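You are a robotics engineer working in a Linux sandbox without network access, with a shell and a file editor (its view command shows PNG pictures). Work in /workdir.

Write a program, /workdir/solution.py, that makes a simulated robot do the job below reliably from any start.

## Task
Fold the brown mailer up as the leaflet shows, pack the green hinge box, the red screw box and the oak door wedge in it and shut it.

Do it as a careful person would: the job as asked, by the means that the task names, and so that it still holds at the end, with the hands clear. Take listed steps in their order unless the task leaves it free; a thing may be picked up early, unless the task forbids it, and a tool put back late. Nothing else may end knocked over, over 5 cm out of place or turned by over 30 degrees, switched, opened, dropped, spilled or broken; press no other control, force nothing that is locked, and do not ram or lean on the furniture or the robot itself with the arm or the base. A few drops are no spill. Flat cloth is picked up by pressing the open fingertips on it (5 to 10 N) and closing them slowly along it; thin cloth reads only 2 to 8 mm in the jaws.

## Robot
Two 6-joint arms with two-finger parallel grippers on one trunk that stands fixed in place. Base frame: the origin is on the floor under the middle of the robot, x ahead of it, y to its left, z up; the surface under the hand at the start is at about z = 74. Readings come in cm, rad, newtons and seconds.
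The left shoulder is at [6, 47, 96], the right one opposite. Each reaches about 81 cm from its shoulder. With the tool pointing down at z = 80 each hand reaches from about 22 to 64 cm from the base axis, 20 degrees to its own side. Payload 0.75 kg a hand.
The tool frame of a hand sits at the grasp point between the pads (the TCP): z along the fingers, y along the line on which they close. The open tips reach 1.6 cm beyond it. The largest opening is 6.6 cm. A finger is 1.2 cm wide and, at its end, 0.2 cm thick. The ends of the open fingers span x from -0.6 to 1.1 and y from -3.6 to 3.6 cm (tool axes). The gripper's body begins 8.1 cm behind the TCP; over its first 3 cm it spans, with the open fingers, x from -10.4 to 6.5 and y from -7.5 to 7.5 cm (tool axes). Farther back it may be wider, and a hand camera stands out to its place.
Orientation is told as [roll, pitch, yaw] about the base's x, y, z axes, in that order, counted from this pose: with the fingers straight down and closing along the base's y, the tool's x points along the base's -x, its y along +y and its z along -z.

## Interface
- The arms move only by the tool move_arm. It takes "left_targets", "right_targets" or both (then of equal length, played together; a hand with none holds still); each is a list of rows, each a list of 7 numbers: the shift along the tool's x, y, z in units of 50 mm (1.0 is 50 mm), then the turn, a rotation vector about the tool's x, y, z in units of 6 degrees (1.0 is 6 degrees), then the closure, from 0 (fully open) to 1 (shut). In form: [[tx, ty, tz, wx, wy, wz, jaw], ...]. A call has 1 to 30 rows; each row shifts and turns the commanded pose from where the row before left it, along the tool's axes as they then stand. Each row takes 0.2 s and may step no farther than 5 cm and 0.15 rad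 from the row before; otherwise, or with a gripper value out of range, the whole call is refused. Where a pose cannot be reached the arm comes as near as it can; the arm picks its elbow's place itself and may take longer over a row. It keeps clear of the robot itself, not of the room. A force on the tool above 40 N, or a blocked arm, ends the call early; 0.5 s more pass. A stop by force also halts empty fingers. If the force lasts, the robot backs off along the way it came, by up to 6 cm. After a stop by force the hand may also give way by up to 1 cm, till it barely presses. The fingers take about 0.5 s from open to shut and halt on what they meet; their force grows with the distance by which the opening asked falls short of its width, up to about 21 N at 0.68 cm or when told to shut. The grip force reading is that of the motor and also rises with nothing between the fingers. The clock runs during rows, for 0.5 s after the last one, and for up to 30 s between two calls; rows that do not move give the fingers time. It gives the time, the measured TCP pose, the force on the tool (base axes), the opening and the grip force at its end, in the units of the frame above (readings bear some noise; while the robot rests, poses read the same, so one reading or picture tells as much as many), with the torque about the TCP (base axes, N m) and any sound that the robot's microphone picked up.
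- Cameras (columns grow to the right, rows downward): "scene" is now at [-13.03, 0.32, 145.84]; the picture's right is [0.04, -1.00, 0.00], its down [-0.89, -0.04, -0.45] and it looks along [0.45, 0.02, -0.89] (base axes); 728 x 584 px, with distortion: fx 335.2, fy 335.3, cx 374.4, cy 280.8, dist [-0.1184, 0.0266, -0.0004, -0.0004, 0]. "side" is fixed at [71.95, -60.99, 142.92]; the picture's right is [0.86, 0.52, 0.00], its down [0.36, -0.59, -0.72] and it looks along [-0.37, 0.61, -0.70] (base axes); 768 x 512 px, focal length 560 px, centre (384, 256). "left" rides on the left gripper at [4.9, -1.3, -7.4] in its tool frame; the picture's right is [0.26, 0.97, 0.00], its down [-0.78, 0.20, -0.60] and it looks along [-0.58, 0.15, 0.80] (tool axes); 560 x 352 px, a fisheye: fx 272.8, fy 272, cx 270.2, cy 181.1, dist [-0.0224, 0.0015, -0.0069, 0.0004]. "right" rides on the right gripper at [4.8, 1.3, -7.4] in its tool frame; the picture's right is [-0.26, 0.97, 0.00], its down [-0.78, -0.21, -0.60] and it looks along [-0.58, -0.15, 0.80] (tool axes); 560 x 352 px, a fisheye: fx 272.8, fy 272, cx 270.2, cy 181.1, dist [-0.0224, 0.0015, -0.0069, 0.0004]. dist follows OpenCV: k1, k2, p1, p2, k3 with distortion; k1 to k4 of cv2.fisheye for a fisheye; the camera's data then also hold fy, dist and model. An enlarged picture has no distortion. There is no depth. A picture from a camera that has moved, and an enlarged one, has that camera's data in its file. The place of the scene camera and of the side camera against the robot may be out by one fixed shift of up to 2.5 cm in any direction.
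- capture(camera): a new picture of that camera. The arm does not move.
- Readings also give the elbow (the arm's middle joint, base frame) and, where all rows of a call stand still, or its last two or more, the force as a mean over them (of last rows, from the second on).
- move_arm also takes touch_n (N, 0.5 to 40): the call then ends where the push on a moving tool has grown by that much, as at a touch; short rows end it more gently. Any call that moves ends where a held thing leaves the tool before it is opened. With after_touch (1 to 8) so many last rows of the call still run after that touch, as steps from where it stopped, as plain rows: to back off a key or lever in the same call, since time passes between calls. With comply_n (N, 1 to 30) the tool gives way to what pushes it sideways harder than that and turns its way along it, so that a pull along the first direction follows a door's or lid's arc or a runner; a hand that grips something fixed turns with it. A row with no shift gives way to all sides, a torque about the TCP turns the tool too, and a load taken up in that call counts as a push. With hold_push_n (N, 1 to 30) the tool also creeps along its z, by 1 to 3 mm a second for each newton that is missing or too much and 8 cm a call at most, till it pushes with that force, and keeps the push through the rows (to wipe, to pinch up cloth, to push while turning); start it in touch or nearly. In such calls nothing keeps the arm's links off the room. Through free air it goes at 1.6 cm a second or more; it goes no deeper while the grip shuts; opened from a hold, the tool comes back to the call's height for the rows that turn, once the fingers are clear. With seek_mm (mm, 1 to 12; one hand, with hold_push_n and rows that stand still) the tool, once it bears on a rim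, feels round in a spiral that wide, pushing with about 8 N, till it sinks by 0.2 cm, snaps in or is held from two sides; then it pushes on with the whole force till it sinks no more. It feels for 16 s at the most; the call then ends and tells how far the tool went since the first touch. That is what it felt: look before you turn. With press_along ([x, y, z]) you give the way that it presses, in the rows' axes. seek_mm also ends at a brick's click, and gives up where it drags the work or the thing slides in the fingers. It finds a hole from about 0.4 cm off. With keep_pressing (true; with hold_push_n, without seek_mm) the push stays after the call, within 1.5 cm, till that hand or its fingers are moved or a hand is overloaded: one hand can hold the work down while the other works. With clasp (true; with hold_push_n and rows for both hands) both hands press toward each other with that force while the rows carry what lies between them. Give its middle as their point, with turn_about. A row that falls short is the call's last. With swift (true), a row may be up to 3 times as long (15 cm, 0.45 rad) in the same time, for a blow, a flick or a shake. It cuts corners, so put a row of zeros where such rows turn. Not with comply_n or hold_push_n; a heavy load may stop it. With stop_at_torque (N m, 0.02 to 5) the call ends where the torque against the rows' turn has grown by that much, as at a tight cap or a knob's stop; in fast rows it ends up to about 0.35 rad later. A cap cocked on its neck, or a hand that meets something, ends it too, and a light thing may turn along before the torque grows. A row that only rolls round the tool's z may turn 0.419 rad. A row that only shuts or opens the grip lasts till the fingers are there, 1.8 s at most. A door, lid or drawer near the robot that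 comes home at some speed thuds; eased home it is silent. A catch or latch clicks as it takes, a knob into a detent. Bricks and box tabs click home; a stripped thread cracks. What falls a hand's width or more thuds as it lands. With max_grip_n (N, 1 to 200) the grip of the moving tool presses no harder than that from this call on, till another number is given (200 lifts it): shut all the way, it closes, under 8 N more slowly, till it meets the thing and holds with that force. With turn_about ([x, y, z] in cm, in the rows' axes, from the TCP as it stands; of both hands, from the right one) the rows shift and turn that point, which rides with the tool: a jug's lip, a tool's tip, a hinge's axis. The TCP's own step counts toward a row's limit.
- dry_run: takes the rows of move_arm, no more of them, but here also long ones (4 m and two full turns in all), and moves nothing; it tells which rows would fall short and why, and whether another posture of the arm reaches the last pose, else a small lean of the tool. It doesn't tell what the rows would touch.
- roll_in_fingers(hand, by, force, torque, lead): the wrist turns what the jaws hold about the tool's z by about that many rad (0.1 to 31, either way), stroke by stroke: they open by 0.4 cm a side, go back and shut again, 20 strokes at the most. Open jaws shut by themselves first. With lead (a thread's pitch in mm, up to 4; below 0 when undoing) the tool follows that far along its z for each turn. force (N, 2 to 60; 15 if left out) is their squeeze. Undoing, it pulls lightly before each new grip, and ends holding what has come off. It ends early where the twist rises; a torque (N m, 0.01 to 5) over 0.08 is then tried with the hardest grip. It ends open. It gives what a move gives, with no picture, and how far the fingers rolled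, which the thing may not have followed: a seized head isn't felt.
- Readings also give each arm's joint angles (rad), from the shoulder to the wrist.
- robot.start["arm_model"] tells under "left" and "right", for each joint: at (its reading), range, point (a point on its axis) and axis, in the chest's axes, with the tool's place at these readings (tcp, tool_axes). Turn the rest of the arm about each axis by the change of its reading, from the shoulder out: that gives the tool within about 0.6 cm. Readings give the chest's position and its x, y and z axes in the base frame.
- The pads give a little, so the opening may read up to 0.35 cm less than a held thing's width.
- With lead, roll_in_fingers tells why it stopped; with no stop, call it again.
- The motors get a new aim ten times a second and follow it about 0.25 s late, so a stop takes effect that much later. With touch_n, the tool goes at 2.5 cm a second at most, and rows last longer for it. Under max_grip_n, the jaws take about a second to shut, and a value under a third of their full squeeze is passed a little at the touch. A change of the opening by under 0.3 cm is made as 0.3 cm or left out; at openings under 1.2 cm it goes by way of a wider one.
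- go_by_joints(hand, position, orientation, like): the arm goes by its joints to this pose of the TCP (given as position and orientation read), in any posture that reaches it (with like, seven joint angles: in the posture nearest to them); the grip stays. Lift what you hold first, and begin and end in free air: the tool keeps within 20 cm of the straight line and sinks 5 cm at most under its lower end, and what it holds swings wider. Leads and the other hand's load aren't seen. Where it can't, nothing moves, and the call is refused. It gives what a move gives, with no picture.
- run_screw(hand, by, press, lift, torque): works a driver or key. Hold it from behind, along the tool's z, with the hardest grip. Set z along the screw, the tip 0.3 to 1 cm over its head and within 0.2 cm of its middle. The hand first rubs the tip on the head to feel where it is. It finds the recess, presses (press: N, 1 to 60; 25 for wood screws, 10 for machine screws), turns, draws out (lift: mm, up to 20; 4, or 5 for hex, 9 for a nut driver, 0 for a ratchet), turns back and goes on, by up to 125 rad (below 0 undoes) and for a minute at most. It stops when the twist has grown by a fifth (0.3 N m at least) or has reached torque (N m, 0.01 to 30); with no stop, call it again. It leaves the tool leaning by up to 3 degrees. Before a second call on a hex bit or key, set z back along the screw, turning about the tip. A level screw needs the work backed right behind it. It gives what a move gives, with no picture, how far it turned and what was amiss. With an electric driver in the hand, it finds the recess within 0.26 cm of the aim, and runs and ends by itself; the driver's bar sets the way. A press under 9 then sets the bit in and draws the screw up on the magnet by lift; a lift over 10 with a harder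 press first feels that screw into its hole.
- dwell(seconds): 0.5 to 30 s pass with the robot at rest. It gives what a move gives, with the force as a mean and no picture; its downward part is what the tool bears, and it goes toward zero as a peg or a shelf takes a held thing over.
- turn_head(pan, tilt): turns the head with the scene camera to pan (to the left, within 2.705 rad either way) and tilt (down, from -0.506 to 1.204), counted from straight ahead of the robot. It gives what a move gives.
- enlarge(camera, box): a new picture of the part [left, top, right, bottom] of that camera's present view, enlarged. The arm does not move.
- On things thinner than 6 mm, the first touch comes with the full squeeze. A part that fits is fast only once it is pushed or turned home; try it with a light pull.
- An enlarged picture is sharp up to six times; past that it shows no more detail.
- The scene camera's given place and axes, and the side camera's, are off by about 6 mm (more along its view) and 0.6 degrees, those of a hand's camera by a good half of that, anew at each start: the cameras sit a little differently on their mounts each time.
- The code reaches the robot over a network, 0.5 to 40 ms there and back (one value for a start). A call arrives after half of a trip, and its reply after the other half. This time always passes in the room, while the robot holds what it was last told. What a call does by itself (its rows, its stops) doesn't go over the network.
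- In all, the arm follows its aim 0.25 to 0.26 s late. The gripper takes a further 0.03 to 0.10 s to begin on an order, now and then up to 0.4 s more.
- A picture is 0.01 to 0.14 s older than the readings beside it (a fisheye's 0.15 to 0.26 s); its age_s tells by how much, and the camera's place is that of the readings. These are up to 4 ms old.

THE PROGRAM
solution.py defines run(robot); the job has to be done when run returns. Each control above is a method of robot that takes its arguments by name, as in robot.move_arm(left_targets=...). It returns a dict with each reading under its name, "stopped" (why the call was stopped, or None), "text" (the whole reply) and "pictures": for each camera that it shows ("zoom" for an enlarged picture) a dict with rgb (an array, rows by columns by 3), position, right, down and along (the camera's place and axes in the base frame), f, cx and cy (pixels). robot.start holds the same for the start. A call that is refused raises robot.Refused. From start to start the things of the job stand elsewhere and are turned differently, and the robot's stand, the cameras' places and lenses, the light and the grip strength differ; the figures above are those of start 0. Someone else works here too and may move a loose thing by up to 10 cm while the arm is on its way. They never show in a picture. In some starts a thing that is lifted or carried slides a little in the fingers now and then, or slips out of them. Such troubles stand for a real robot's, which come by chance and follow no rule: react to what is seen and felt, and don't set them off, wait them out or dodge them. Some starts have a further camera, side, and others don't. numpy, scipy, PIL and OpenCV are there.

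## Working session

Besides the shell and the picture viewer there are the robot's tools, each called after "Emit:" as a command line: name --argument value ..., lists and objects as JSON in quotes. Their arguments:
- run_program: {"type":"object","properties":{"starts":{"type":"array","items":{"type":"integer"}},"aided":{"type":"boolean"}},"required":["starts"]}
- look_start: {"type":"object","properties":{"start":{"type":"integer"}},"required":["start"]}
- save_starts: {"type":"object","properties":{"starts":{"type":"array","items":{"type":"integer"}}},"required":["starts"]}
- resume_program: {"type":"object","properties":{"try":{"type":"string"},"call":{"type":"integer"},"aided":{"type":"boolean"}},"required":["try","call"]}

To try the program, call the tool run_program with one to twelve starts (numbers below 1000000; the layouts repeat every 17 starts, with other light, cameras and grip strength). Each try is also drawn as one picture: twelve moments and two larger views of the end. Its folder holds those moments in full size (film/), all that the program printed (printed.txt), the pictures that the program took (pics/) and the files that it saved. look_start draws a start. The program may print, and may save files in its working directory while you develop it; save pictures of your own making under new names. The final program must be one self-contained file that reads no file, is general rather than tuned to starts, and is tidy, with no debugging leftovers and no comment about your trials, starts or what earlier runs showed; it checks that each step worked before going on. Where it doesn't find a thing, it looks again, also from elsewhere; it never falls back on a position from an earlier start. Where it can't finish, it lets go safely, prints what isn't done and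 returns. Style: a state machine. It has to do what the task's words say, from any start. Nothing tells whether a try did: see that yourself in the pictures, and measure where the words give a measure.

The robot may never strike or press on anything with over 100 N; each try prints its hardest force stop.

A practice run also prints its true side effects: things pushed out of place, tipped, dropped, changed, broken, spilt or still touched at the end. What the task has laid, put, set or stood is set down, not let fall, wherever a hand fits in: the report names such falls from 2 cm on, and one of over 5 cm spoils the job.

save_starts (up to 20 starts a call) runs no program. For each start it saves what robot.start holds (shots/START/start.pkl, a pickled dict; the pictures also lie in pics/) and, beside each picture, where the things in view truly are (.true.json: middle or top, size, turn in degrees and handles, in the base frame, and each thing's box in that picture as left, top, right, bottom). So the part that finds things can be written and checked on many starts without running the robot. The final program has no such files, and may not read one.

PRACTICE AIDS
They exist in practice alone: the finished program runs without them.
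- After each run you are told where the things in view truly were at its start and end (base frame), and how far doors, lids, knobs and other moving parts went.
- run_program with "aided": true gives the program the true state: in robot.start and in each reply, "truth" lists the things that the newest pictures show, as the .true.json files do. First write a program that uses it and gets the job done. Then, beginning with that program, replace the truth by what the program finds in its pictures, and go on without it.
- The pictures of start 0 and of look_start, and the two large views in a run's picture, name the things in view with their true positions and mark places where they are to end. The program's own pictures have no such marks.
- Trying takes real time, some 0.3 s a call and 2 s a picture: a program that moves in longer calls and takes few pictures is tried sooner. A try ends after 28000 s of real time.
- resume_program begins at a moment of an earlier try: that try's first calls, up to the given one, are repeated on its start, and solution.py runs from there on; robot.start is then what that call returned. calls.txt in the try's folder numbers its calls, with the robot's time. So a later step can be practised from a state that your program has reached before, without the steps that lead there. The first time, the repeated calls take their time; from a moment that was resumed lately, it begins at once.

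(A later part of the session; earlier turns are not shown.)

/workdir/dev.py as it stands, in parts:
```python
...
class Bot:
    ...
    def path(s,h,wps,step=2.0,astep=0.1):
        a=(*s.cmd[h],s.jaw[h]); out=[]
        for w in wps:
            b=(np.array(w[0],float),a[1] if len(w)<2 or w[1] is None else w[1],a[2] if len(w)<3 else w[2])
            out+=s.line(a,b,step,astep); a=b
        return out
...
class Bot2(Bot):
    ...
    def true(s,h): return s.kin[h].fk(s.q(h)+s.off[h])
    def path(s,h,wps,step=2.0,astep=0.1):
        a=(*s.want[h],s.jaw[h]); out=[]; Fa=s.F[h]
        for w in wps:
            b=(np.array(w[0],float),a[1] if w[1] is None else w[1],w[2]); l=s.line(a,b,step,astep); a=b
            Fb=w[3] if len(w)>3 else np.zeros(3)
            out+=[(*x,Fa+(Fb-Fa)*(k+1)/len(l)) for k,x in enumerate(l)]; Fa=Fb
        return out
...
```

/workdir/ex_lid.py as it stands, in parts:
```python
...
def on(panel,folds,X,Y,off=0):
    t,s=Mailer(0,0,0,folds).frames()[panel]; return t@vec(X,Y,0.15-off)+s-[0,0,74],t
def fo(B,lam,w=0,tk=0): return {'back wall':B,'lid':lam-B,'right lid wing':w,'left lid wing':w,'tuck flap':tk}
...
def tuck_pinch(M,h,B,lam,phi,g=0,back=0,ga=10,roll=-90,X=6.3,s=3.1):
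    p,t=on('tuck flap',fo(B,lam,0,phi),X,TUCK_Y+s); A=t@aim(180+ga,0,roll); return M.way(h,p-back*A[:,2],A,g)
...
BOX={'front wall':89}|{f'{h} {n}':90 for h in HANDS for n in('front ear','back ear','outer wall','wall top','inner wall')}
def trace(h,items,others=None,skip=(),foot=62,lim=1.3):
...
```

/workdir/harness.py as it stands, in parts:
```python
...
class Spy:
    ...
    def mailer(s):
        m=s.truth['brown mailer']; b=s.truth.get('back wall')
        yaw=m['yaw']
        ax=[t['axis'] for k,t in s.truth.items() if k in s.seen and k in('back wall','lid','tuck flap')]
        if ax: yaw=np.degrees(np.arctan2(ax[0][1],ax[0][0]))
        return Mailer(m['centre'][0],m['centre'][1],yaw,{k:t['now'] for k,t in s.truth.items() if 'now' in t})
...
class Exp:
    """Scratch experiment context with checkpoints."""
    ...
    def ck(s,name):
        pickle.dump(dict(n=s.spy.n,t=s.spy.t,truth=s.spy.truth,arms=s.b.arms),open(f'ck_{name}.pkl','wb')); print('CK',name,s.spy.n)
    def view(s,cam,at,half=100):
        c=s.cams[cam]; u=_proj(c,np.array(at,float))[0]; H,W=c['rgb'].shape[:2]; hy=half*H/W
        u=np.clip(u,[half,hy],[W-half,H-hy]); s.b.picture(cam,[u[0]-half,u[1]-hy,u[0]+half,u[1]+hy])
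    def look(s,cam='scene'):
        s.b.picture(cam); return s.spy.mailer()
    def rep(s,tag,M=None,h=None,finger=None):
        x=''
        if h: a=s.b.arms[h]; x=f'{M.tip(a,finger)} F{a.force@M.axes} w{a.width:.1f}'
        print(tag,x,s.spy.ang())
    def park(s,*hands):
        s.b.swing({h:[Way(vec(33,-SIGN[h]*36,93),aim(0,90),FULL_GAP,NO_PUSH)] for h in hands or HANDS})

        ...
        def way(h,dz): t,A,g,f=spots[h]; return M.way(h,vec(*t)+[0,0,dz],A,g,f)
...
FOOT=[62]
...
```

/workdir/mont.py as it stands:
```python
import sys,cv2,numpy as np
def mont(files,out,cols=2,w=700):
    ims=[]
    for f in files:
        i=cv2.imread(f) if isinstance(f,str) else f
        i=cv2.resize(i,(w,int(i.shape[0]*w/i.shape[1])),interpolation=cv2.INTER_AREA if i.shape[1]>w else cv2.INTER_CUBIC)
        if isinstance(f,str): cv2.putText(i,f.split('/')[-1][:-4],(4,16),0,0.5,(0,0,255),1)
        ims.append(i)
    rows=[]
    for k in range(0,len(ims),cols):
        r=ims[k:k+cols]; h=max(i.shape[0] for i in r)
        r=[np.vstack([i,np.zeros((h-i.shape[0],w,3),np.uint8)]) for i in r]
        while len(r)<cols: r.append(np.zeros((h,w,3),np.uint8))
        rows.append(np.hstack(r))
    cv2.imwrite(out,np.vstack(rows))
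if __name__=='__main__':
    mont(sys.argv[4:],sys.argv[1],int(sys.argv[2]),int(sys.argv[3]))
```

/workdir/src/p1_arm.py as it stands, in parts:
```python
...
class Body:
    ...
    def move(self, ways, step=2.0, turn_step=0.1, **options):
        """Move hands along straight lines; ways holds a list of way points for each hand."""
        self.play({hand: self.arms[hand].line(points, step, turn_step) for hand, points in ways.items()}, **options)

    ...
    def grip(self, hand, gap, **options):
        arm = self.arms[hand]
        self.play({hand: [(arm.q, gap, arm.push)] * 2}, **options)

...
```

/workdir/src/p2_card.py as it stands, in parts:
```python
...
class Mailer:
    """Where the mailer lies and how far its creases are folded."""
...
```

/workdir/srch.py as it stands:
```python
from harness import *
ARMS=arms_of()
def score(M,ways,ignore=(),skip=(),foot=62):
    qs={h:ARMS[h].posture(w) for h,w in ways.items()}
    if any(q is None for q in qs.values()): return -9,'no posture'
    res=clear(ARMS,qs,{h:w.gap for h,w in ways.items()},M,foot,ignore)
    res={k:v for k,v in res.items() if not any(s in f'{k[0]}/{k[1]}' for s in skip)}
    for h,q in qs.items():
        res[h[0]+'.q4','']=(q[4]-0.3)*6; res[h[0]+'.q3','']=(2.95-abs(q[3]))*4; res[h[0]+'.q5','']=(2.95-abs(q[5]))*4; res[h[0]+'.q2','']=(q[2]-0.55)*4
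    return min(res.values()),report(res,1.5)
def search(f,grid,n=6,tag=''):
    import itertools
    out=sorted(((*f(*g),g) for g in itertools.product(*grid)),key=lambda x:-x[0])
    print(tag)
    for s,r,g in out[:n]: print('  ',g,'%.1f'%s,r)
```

```bash
cd /workdir
cat >> ex_lid.py <<'E'
def vgrip2(M,h,B,lam,phi,pitch,more=0,F=0,s=3.3,X=0,off=0.15,az=90,down=0):
    Lo,t=on('tuck flap',fo(B,lam,0,phi),X,TUCK_Y+s,off); C,tl=on('lid',fo(B,lam),X,TUCK_Y,0.15)
    A=aim(az,pitch,-90); d=A[:,1]*np.sign(A[2,1]); g=(C-Lo)@tl[:,2]/(d@tl[:,2])
    return M.way(h,Lo,A,np.clip(g+more,0,6.5),(0,0,-1),F*t[:,2]+down*tl[:,2])
E
cat > t3.py <<'E'
from ex_lid import *
import itertools
from srch import ARMS
T=((128,47,58,2),(134,62,57,1.8),(138,85,55,1.2),(140,100,55,0.5),(141,112,54,0),(150,112,46,0),(159,110,40,0))
for x in (35,38):
  for X,az in itertools.product((-1,1),(90,105)):
    it=[(M,vgrip2(M,LEFT,89,l,p,pi,m,X=X,az=az)) for l,p,pi,m in T for M in [Mailer(x,0,-90,BOX|fo(89,l,88,p))]]
    print(x,X,az,trace(LEFT,it,lambda M:M.way(RIGHT,(9,2,6.6),aim(180,72),3.5),('r.finger/r','r.finger/lid'),lim=2.5))
print([round(w.gap,1) for _,w in it])
E
python3 t3.py
```

```text
35 -1 90 q2[1.3,1.5] q3[-1.0,-0.6] q4[1.0,1.2] q5[-0.1,0.4] l.finger/right arm=0.2 l.tip/right arm=0.4 r.finger/TK=0.5 l.finger/TK=0.7 l.finger/lid=0.7 l.rail/right arm=1.0 l.rail/deck=1.1 r.rail/lid=1.6 l.finger/F=1.6 r.rail/rW=1.7 r.rail/TK=1.9 r.finger/B=2.4
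35 -1 105 q2[1.4,1.7] q3[-1.2,-0.6] q4[0.8,1.0] q5[-0.3,0.4] r.finger/TK=0.5 l.tip/right arm=0.6 l.finger/TK=0.6 l.finger/lid=0.6 l.finger/right arm=0.7 l.rail/deck=1.1 l.rail/right arm=1.5 l.finger/F=1.5 r.rail/lid=1.6 r.rail/rW=1.7 r.rail/TK=1.9 r.finger/B=2.4
35 1 90 q2[1.4,1.6] q3[-1.1,-0.6] q4[1.0,1.1] q5[-0.1,0.5] r.finger/TK=0.5 l.finger/TK=0.7 l.finger/lid=0.7 l.rail/deck=1.1 r.rail/lid=1.6 l.finger/F=1.6 r.rail/rW=1.7 l.finger/right arm=1.8 r.rail/TK=1.9 l.tip/right arm=2.1 l.rail/right arm=2.2 r.finger/B=2.4
35 1 105 q2[1.5,1.8] q3[-1.3,-0.6] q4[0.8,0.9] q5[-0.3,0.5] r.finger/TK=0.5 l.finger/TK=0.6 l.finger/lid=0.6 l.rail/deck=1.1 l.finger/right arm=1.2 l.tip/right arm=1.3 l.finger/F=1.4 r.rail/lid=1.6 r.rail/rW=1.7 r.rail/TK=1.9 l.rail/right arm=2.1 r.finger/B=2.4
38 -1 90 q2[1.2,1.4] q3[-1.1,-0.6] q4[1.0,1.2] q5[-0.2,0.4] l.finger/right arm=0.2 l.tip/right arm=0.4 r.finger/TK=0.5 l.finger/TK=0.7 l.finger/lid=0.7 l.rail/right arm=1.0 r.rail/lid=1.6 l.finger/F=1.6 r.rail/rW=1.7 r.rail/TK=1.9 r.finger/B=2.4
38 -1 105 q2[1.3,1.6] q3[-1.2,-0.5] q4[0.8,1.0] q5[-0.4,0.4] r.finger/TK=0.5 l.tip/right arm=0.6 l.finger/TK=0.6 l.finger/lid=0.6 l.finger/right arm=0.7 l.rail/right arm=1.5 l.finger/F=1.5 r.rail/lid=1.6 r.rail/rW=1.7 r.rail/TK=1.9 r.finger/B=2.4
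38 1 90 q2[1.3,1.5] q3[-1.1,-0.6] q4[1.0,1.1] q5[-0.2,0.4] r.finger/TK=0.5 l.finger/TK=0.7 l.finger/lid=0.7 r.rail/lid=1.6 l.finger/F=1.6 r.rail/rW=1.7 l.finger/right arm=1.8 r.rail/TK=1.9 l.tip/right arm=2.1 l.rail/right arm=2.2 r.finger/B=2.4
38 1 105 q2[1.4,1.7] q3[-1.3,-0.6] q4[0.7,0.9] q5[-0.4,0.4] r.finger/TK=0.5 l.finger/TK=0.6 l.finger/lid=0.6 l.finger/right arm=1.2 l.tip/right arm=1.3 l.finger/F=1.4 r.rail/lid=1.6 r.rail/rW=1.7 r.rail/TK=1.9 l.rail/right arm=2.1 r.finger/B=2.4
[np.float64(4.5), np.float64(4.9), np.float64(4.8), np.float64(4.1), np.float64(3.4), np.float64(3.4), np.float64(3.5)]
```

```bash
cd /workdir; cat > solution.py <<'E'
import sys; sys.path.insert(0,'/workdir')
from ex_side import *
from ex_lid import *
def run(robot):
    e=Exp(robot,(56,'wingsin')); b=e.b; L,R=LEFT,RIGHT; FOOT[0]=66
    M=M0=e.spy.mailer(); B=90; lam=128
    def H(z=6.6,F=0,X=8.8): return M0.way(R,(X,2.4,z),aim(180,70),3.5,None,(-0.12*F,0,-F))
    e.go({R:H(8,X=11.5),L:tuck_pinch(M,L,B,lam,0,6,6,ga=0)})
    b.move({R:[H(7.6),H(6.7),H(6.7,5),H(6.7,14)]},step=0.7); M=e.look(); e.rep('hold',M,R)
    if M.tip(b.arms[R])[2]<6: return
    def T(p,g=0,back=0): return tuck_pinch(M,L,B,lam,p,g,back,ga=0,X=6.4)
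    b.move({L:[T(0,6)]}); b.grip(L,0)
    b.move({L:[T(p) for p in range(12,105,10)]},step=1); b.robot.dwell(seconds=5)
    b.move({L:[T(p) for p in (90,75,60,48)]},step=1.5,turn_step=0.14)
    b.grip(L,2.5); b.move({L:[T(48,2.5,4),T(48,2.5,9)]}); e.look('side'); M=e.look(); e.rep('tuck')
    def V(l,p,pi,more=0,F=0,down=0,off=0.15): return vgrip2(M,L,B,l,p,pi,more,F,X=1,off=off,down=down)
    e.go({L:V(lam,47,52,2,off=2.2)}); e.ck('tuck'); b.move({L:[V(lam,47,54,2,off=0.5)]},step=1)
    for S in (((130,52,56,2,1),(134,62,57,1.8,2)),((136,74,56,1.5,2.5),(138,85,55,1.2,3)),((140,98,55,0.6,3.5),(141,106,55,0.1,4),(141,114,54,-0.1,4,1)),((146,114,50,-0.1,4,2),(151,114,46,-0.1,4,2)),((155,113,43,-0.1,4,2),(159,112,40,-0.1,4,2))):
        b.move({L:[V(*s) for s in S]},step=0.6); e.look('side'); e.view('side',M.origin+[0,0,8],110); e.rep(S[-1],M,L,(0,0,-1)); print('   want',on('tuck flap',fo(B,S[-1][0],0,S[-1][1]),1,TUCK_Y+3.3,0.15)[0])
    e.ck('tuckin')
    w=V(159,112,40); b.move({L:[w,w._replace(p=w.p-3*w.R[:,2]),w._replace(p=w.p-6*w.R[:,2])]},step=1); e.look('side'); M=e.look(); e.view('side',M.origin+[0,0,7],110); e.rep('in'); e.ck('in')
E
```

```text
(no output)
```

Emit:
resume_program --try "056_start6" --call 324 --aided true

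```text
start 6: the program ran to its end; ended at 535 s after 35 calls; force stops 0; side effects: hp mailer right roll is still touched; picture: runs/058_start6/film.png
truly, at the start (base frame, cm): brown mailer middle [32.4, -5.9, 74.1], turned -98.0 degrees; green hinge box middle [24.9, 40.8, 74.9], turned -17.0 degrees; brown mailer inside top [32.8, -5.9, 74.3], turned -98.0 degrees; red screw box middle [28.6, -34.8, 74.9], turned -167.0 degrees; oak door wedge middle [42.0, -30.8, 74.9], turned 155.0 degrees; brown mailer right back ear middle [39.4, -18.7, 74.1], turned to 0.0 degrees (shut 90.0, open 0.0); brown mailer right lid wing middle [48.3, -18.9, 74.1], turned to 0.0 degrees (shut 90.0, open 0.0); brown mailer right wall top middle [30.2, -22.0, 74.1], turned to 0.0 degrees (shut 90.0, open 0.0); brown mailer left outer wall middle [34.1, 6.7, 74.1], turned to -0.0 degrees (shut 90.0, open 0.0); brown mailer right inner wall middle [29.7, -25.4, 74.1], turned to 0.0 degrees (shut 90.0, open 0.0); brown mailer left wall top middle [34.6, 10.2, 74.1], turned to 0.0 degrees (shut 90.0, open 0.0); brown mailer right outer wall middle [30.7, -18.5, 74.1], turned to -0.0 degrees (shut 90.0, open 0.0); brown mailer left inner wall middle [35.0, 13.6, 74.1], turned to 0.0 degrees (shut 90.0, open 0.0); brown mailer left back ear middle [42.6, 4.6, 74.1], turned to 0.0 degrees (shut 90.0, open 0.0); brown mailer left front ear middle [25.4, 6.9, 74.1], turned to -0.0 degrees (shut 90.0, open 0.0); brown mailer back wall middle [41.1, -7.1, 74.1], turned to -0.0 degrees (shut 90.0, open 0.0)
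truly, at the end (base frame, cm): brown mailer middle [36.9, -1.1, 74.1], turned -90.0 degrees; green hinge box middle [24.9, 40.8, 74.9], turned -17.0 degrees; brown mailer inside top [37.3, -1.1, 74.3], turned -90.0 degrees; red screw box middle [28.6, -34.8, 74.9], turned -167.0 degrees; oak door wedge middle [42.0, -30.8, 74.9], turned 155.0 degrees; brown mailer right wall top middle [36.9, -10.3, 80.4], turned to 92.1 degrees (shut 90.0, open 0.0); brown mailer right lid wing middle [36.4, -9.6, 80.5], turned to 88.5 degrees (shut 90.0, open 0.0); brown mailer right back ear middle [40.0, -10.3, 77.1], turned to 89.5 degrees (shut 90.0, open 0.0); brown mailer right outer wall middle [36.9, -10.7, 77.3], turned to 89.6 degrees (shut 90.0, open 0.0); brown mailer right inner wall middle [36.9, -10.0, 77.3], turned to 87.2 degrees (shut 90.0, open 0.0); brown mailer tuck flap middle [32.0, -1.0, 82.1], turned to 104.5 degrees (shut 90.0, open 0.0); brown mailer lid middle [37.4, -1.1, 82.6], turned to 65.4 degrees (shut 90.0, open 0.0); brown mailer front wall middle [31.3, -1.0, 77.3], turned to 89.4 degrees (shut 90.0, open 0.0); brown mailer back wall middle [42.5, -1.1, 77.3], turned to 91.0 degrees (shut 90.0, open 0.0); brown mailer left lid wing middle [36.6, 7.5, 80.5], turned to 88.5 degrees (shut 90.0, open 0.0); brown mailer left wall top middle [37.0, 8.2, 80.5], turned to 87.4 degrees (shut 90.0, open 0.0)
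truly, parts that move: brown mailer right back ear turns from 90 (shut) to 0 (open) degrees: 0 at the start, 0 to 89.5 on the way, 89.5 at the end; brown mailer right lid wing turns from 90 (shut) to 0 (open) degrees: 0 at the start, 0 to 95 on the way, 88.5 at the end; brown mailer right wall top turns from 90 (shut) to 0 (open) degrees: 0 at the start, 0 to 92.2 on the way, 92.1 at the end; brown mailer left outer wall turns from 90 (shut) to 0 (open) degrees: -0 at the start, -0 to 89.6 on the way, 89.5 at the end; brown mailer right inner wall turns from 90 (shut) to 0 (open) degrees: 0 at the start, 0 to 87.2 on the way, 87.2 at the end; brown mailer left wall top turns from 90 (shut) to 0 (open) degrees: 0 at the start, 0 to 87.6 on the way, 87.4 at the end; brown mailer right outer wall turns from 90 (shut) to 0 (open) degrees: -0 at the start, -0 to 89.6 on the way, 89.6 at the end; brown mailer left inner wall turns from 90 (shut) to 0 (open) degrees: 0 at the start, 0 to 91.9 on the way, 91.9 at the end
hold [8.95 2.76 6.57] F[-1.1  4.3 19.1] w3.4 B=91 F=89 lI~92 lT=88 lW=87 lid=37 rI=87 rT=92 rW=87 |[36.9, -1.0, 74.2] -90 t0
tuck  B=90 F=90 TK=47 lI~92 lT=88 lW=87 lid=38 rI=87 rT=92 rW=87 |[37.0, -1.1, 74.2] -90 t0
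CK tuck 339
(134, 62, 57, 1.8, 2) [ 1.13 -5.3  13.06] F[-0.29 -0.9   2.7 ] w5.0 B=90 F=90 TK=72 lI~92 lT=87 lW=88 lid=41 rI=87 rT=92 rW=88 |[36.9, -1.1, 74.1] -90 t0
   want [ 1.   -5.18 13.56]
(138, 85, 55, 1.2, 3) [ 1.1  -4.62 11.59] F[ 1.3  -0.49  4.3 ] w4.6 B=90 F=90 TK=94 lI~92 lT=87 lW=88 lid=42 rI=87 rT=92 rW=88 |[36.9, -1.1, 74.1] -90 t0
   want [ 1.   -5.01 11.63]
(141, 114, 54, -0.1, 4, 1) [ 1.11 -3.75 10.22] F[-0.48 -2.7   4.7 ] w3.3 B=90 F=90 TK=114 lI~92 lT=87 lW=88 lid=50 rI=87 rT=92 rW=88 |[36.9, -1.1, 74.1] -90 t0
   want [ 1.   -3.87 10.19]
(151, 114, 46, -0.1, 4, 2) [ 1.12 -4.05  8.52] F[ 0.91 -1.59  5.3 ] w3.3 B=90 F=90 TK=117 lI~92 lT=87 lW=88 lid=59 rI=87 rT=92 rW=88 |[36.9, -1.1, 74.1] -90 t0
   want [ 1.   -4.37  8.48]
(159, 112, 40, -0.1, 4, 2) [ 1.09 -4.26  7.26] F[ 0.22 -2.8   4.3 ] w3.4 B~90 F=90 TK=117 lI=92 lT=87 lW=88 lid=67 rI=87 rT=92 rW=88 |[36.9, -1.1, 74.1] -90 t0
   want [ 1.   -4.67  7.07]
CK tuckin 355
in  B=91 F=89 TK=104 lI~92 lT=87 lW=88 lid=65 rI=87 rT=92 rW=88 |[36.9, -1.1, 74.1] -90 t0
CK in 359
```

```bash
cd /workdir; cp solution.py v/s058.py
cat > solution.py <<'E'
import sys; sys.path.insert(0,'/workdir')
from ex_side import *
from ex_lid import *
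def run(robot):
    e=Exp(robot,(58,'in')); b=e.b; L,R=LEFT,RIGHT; FOOT[0]=66
    M=M0=e.spy.mailer(); B=90
    def H(z=6.6,F=0,X=8.8): return M0.way(R,(X,2.4,z),aim(180,70),3.5,None,(-0.12*F,0,-F))
    def P(l,F=0,off=0.15):
        p,t=on('lid',fo(B,l),1,LID_Y+9.3,off); return M.way(L,p,aim(90,65,-90),0,None,(0,0,-F))
    e.go({L:P(156,off=2.5)})
    for S in (((156,0),(162,2),(168,3)),((174,4),(180,5)),((183,7),)):
        b.move({L:[P(*s) for s in S]},step=0.6); e.look('side'); e.rep(S[-1],M,L)
    b.move({R:[H(6.6,X=9.1),H(8,X=10),H(10,X=16)]},step=1)
    b.robot.dwell(seconds=6); e.look('side'); e.rep('dwelt',M,L)
    b.move({L:[P(180),P(180,off=1),P(180,off=4)]},step=0.7); e.look('side'); e.rep('off',M,L)
    e.park(); b.robot.dwell(seconds=20); e.look('side'); e.look(); e.rep('later'); e.view('side',M.origin+[0,0,4],90); e.view('scene',M.origin+[0,0,4],70)
E
```

```text
(no output)
```

Emit:
resume_program --try "058_start6" --call 359 --aided true

```text
start 6: the program ran to its end; ended at 577 s after 18 calls; force stops 0; side effects: none; picture: runs/059_start6/film.png
truly, at the start (base frame, cm): brown mailer middle [32.4, -5.9, 74.1], turned -98.0 degrees; green hinge box middle [24.9, 40.8, 74.9], turned -17.0 degrees; brown mailer inside top [32.8, -5.9, 74.3], turned -98.0 degrees; red screw box middle [28.6, -34.8, 74.9], turned -167.0 degrees; oak door wedge middle [42.0, -30.8, 74.9], turned 155.0 degrees; brown mailer right back ear middle [39.4, -18.7, 74.1], turned to 0.0 degrees (shut 90.0, open 0.0); brown mailer right lid wing middle [48.3, -18.9, 74.1], turned to 0.0 degrees (shut 90.0, open 0.0); brown mailer right wall top middle [30.2, -22.0, 74.1], turned to 0.0 degrees (shut 90.0, open 0.0); brown mailer left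 outer wall middle [34.1, 6.7, 74.1], turned to -0.0 degrees (shut 90.0, open 0.0); brown mailer right inner wall middle [29.7, -25.4, 74.1], turned to 0.0 degrees (shut 90.0, open 0.0); brown mailer left wall top middle [34.6, 10.2, 74.1], turned to 0.0 degrees (shut 90.0, open 0.0); brown mailer right outer wall middle [30.7, -18.5, 74.1], turned to -0.0 degrees (shut 90.0, open 0.0); brown mailer left inner wall middle [35.0, 13.6, 74.1], turned to 0.0 degrees (shut 90.0, open 0.0); brown mailer left back ear middle [42.6, 4.6, 74.1], turned to 0.0 degrees (shut 90.0, open 0.0); brown mailer left front ear middle [25.4, 6.9, 74.1], turned to -0.0 degrees (shut 90.0, open 0.0); brown mailer back wall middle [41.1, -7.1, 74.1], turned to -0.0 degrees (shut 90.0, open 0.0)
truly, at the end (base frame, cm): brown mailer middle [36.9, -1.1, 74.1], turned -90.0 degrees; green hinge box middle [24.9, 40.8, 74.9], turned -17.0 degrees; brown mailer inside top [37.3, -1.1, 74.3], turned -90.0 degrees; red screw box middle [28.6, -34.8, 74.9], turned -167.0 degrees; oak door wedge middle [42.0, -30.8, 74.9], turned 155.0 degrees; brown mailer right wall top middle [36.9, -10.3, 80.4], turned to 92.2 degrees (shut 90.0, open 0.0); brown mailer right outer wall middle [36.9, -10.7, 77.3], turned to 89.6 degrees (shut 90.0, open 0.0); brown mailer right front ear middle [33.7, -10.3, 77.2], turned to 89.5 degrees (shut 90.0, open 0.0); brown mailer left wall top middle [37.0, 8.2, 80.5], turned to 87.3 degrees (shut 90.0, open 0.0); brown mailer right inner wall middle [36.9, -10.0, 77.3], turned to 87.2 degrees (shut 90.0, open 0.0); brown mailer right lid wing middle [37.0, -9.6, 77.9], turned to 89.0 degrees (shut 90.0, open 0.0); brown mailer left front ear middle [33.8, 8.2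, 77.2], turned to 89.5 degrees (shut 90.0, open 0.0); brown mailer left outer wall middle [37.0, 8.5, 77.3], turned to 89.6 degrees (shut 90.0, open 0.0); brown mailer left inner wall middle [37.0, 7.8, 77.4], turned to 92.0 degrees (shut 90.0, open 0.0); brown mailer left lid wing middle [37.1, 7.4, 77.9], turned to 89.0 degrees (shut 90.0, open 0.0); brown mailer lid middle [37.0, -1.1, 80.2], turned to 91.3 degrees (shut 90.0, open 0.0)
truly, parts that move: brown mailer right back ear turns from 90 (shut) to 0 (open) degrees: 0 at the start, 0 to 0 on the way, 0 at the end; brown mailer right lid wing turns from 90 (shut) to 0 (open) degrees: 0 at the start, 0 to 89 on the way, 89 at the end; brown mailer right wall top turns from 90 (shut) to 0 (open) degrees: 0 at the start, 0 to 92.2 on the way, 92.2 at the end; brown mailer left outer wall turns from 90 (shut) to 0 (open) degrees: -0 at the start, -0 to 89.6 on the way, 89.6 at the end; brown mailer right inner wall turns from 90 (shut) to 0 (open) degrees: 0 at the start, 0 to 87.2 on the way, 87.2 at the end; brown mailer left wall top turns from 90 (shut) to 0 (open) degrees: 0 at the start, 0 to 87.5 on the way, 87.3 at the end; brown mailer right outer wall turns from 90 (shut) to 0 (open) degrees: -0 at the start, -0 to 89.6 on the way, 89.6 at the end; brown mailer left inner wall turns from 90 (shut) to 0 (open) degrees: 0 at the start, 0 to 92 on the way, 92 at the end
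(168, 3) [ 1.17 -3.05  8.3 ] F[1.28 2.01 4.  ] w0.0 B~91 F=89 TK=100 lI~92 lT=87 lW=89 lid=77 rI=87 rT=92 rW=89 |[36.9, -1.1, 74.1] -90 t0
(180, 5) [ 1.42 -3.4   6.08] F[1.99 1.81 7.1 ] w0.0 B~91 F=89 TK=88 lI~92 lT=87 lW=89 lid=91 rI=87 rT=92 rW=89 |[36.9, -1.1, 74.1] -90 t0
(183, 7) [ 1.44 -3.43  6.03] F[-1.11  1.39 14.2 ] w0.0 B~91 F=89 TK=88 lI~92 lT=87 lW=89 lid=91 rI=87 rT=92 rW=89 |[36.9, -1.1, 74.1] -90 t0
dwelt [ 1.44 -3.43  6.03] F[-1.01  1.09 16.1 ] w0.0 B=91 F=89 TK=88 lI=92 lT=87 lW=89 lid=91 rI~87 rT=92 rW~89 |[36.9, -1.1, 74.1] -90 t0
off [ 1.06 -3.48 10.24] F[-0.8  -0.21 -2.5 ] w0.0 B~91 F=89 TK=88 lI=92 lT=87 lW=89 lid=91 rI=87 rT=92 rW=89 |[36.9, -1.1, 74.1] -90 t0
later  B~91 F=89 TK~88 lI=92 lT=87 lW=89 lid=91 rI=87 rT=92 rW=89 |[36.9, -1.1, 74.1] -90 t0
```

```bash
cd /workdir; cp solution.py v/s059.py; python3 mont.py v/a.png 2 700 $(ls runs/059*/pics/*zoom.png|tail -2); python3 - <<'E'
import json,glob
for n in range(17):
    t={}
    for f in glob.glob(f'shots/{n}/pics/*.true.json')+glob.glob(f'shots/{n}/*.true.json'):
        d=json.load(open(f))
        for x in (d if isinstance(d,list) else d.get('things',[])): t[x['name']]=x
    import pickle; s=pickle.load(open(f'shots/{n}/start.pkl','rb'))
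    print(n,'side' if 'side' in s['pictures'] else '    ',*[f"{k.split()[0]}{t[k]['centre'][:2]}/{t[k]['yaw']:.0f}" if k in t else f'{k.split()[0]}?' for k in ('brown mailer','green hinge box','red screw box','oak door wedge')],[k for k in t if not k.startswith(('brown','green h','red s','oak'))])
print(t['oak door wedge'],t['green hinge box'],t['red screw box'],t.get('brown mailer inside'))
E
```

```text
0 side brown[31.9, -11.5]/-119 green[45.2, 24.6]/116 red[30.0, -34.5]/57 oak[49.8, -36.7]/-179 []
1 side brown[50.9, -0.6]/88 green[43.8, 22.9]/-96 red[30.9, -27.8]/-154 oak[52.3, -35.0]/153 []
2 side brown[33.5, -12.2]/-72 green[35.2, 24.6]/-57 red[56.3, -50.2]/-22 oak[28.8, -42.9]/-35 []
3 side brown[30.2, -7.9]/-69 green[38.0, 30.5]/81 red[24.0, -28.1]/94 oak[51.1, -32.6]/99 []
4 side brown[35.0, -6.9]/-73 green[48.1, 24.5]/-3 red[53.1, -33.1]/8 oak[51.8, -24.4]/-90 []
5 side brown[29.8, -7.0]/-79 green[30.5, 29.2]/-118 red[37.9, -42.3]/-9 oak[25.5, -35.6]/133 []
6 side brown[32.4, -5.9]/-98 green[24.9, 40.8]/-17 red[28.6, -34.8]/-167 oak[42.0, -30.8]/155 []
7 side brown[33.9, 0.9]/-67 green[41.0, 29.5]/27 red[38.5, -29.4]/-124 oak[39.0, -42.3]/-84 []
8 side brown[30.6, -17.4]/-56 green[29.1, 25.2]/167 red[41.7, -42.2]/121 oak[29.1, -48.5]/144 []
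9 side brown[30.3, -3.5]/-62 green[38.0, 28.5]/-155 red[35.1, -29.3]/-1 oak[29.4, -40.3]/103 []
10 side brown[36.0, -6.6]/-109 green[25.1, 37.7]/-169 red[39.1, -27.7]/135 oak[27.3, -39.4]/-94 []
11 side brown[33.0, -2.6]/-102 green[23.7, 29.1]/166 red[52.8, -38.0]/-134 oak[38.0, -35.9]/-71 []
12 side brown[35.3, -6.4]/-109 green[37.1, 24.8]/102 red[24.1, -33.1]/-84 oak[34.1, -36.4]/25 []
13 side brown[41.3, 3.1]/33 green[38.4, 38.8]/142 red[38.4, -31.0]/125 oak[54.3, -29.0]/-35 []
14 side brown[33.1, -19.5]/-76 green[30.4, 32.0]/167 red[51.7, -32.1]/167 oak[54.7, -42.8]/35 []
15 side brown[35.2, 7.9]/147 green[34.0, 33.8]/51 red[32.0, -36.4]/-125 oak[46.5, -27.6]/-62 []
16 side brown[25.1, -4.5]/-87 green[40.8, 31.1]/30 red[24.1, -42.5]/-18 oak[36.5, -33.3]/-63 []
{'name': 'oak door wedge', 'centre': [36.5, -33.3, 74.9], 'size': [8.6, 3.0, 1.9], 'yaw': -63.0, 'tilt': 0, 'foot_top_z': [74.0, 75.9], 'box': [36, 64, 80, 109]} {'name': 'green hinge box', 'centre': [40.8, 31.1, 74.9], 'size': [8.2, 4.2, 1.8], 'yaw': 30.0, 'tilt': 0, 'foot_top_z': [74.0, 75.8], 'box': [407, 133, 435, 184]} {'name': 'red screw box', 'centre': [24.1, -42.5, 74.9], 'size': [5.8, 3.6, 1.8], 'yaw': -18.0, 'tilt': 0, 'foot_top_z': [74.0, 75.8], 'box': [1, -6, 47, 57]} {'name': 'brown mailer inside', 'top': [25.5, -4.4, 74.3], 'size': [14.7, 8.6], 'yaw': -87.0}
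```

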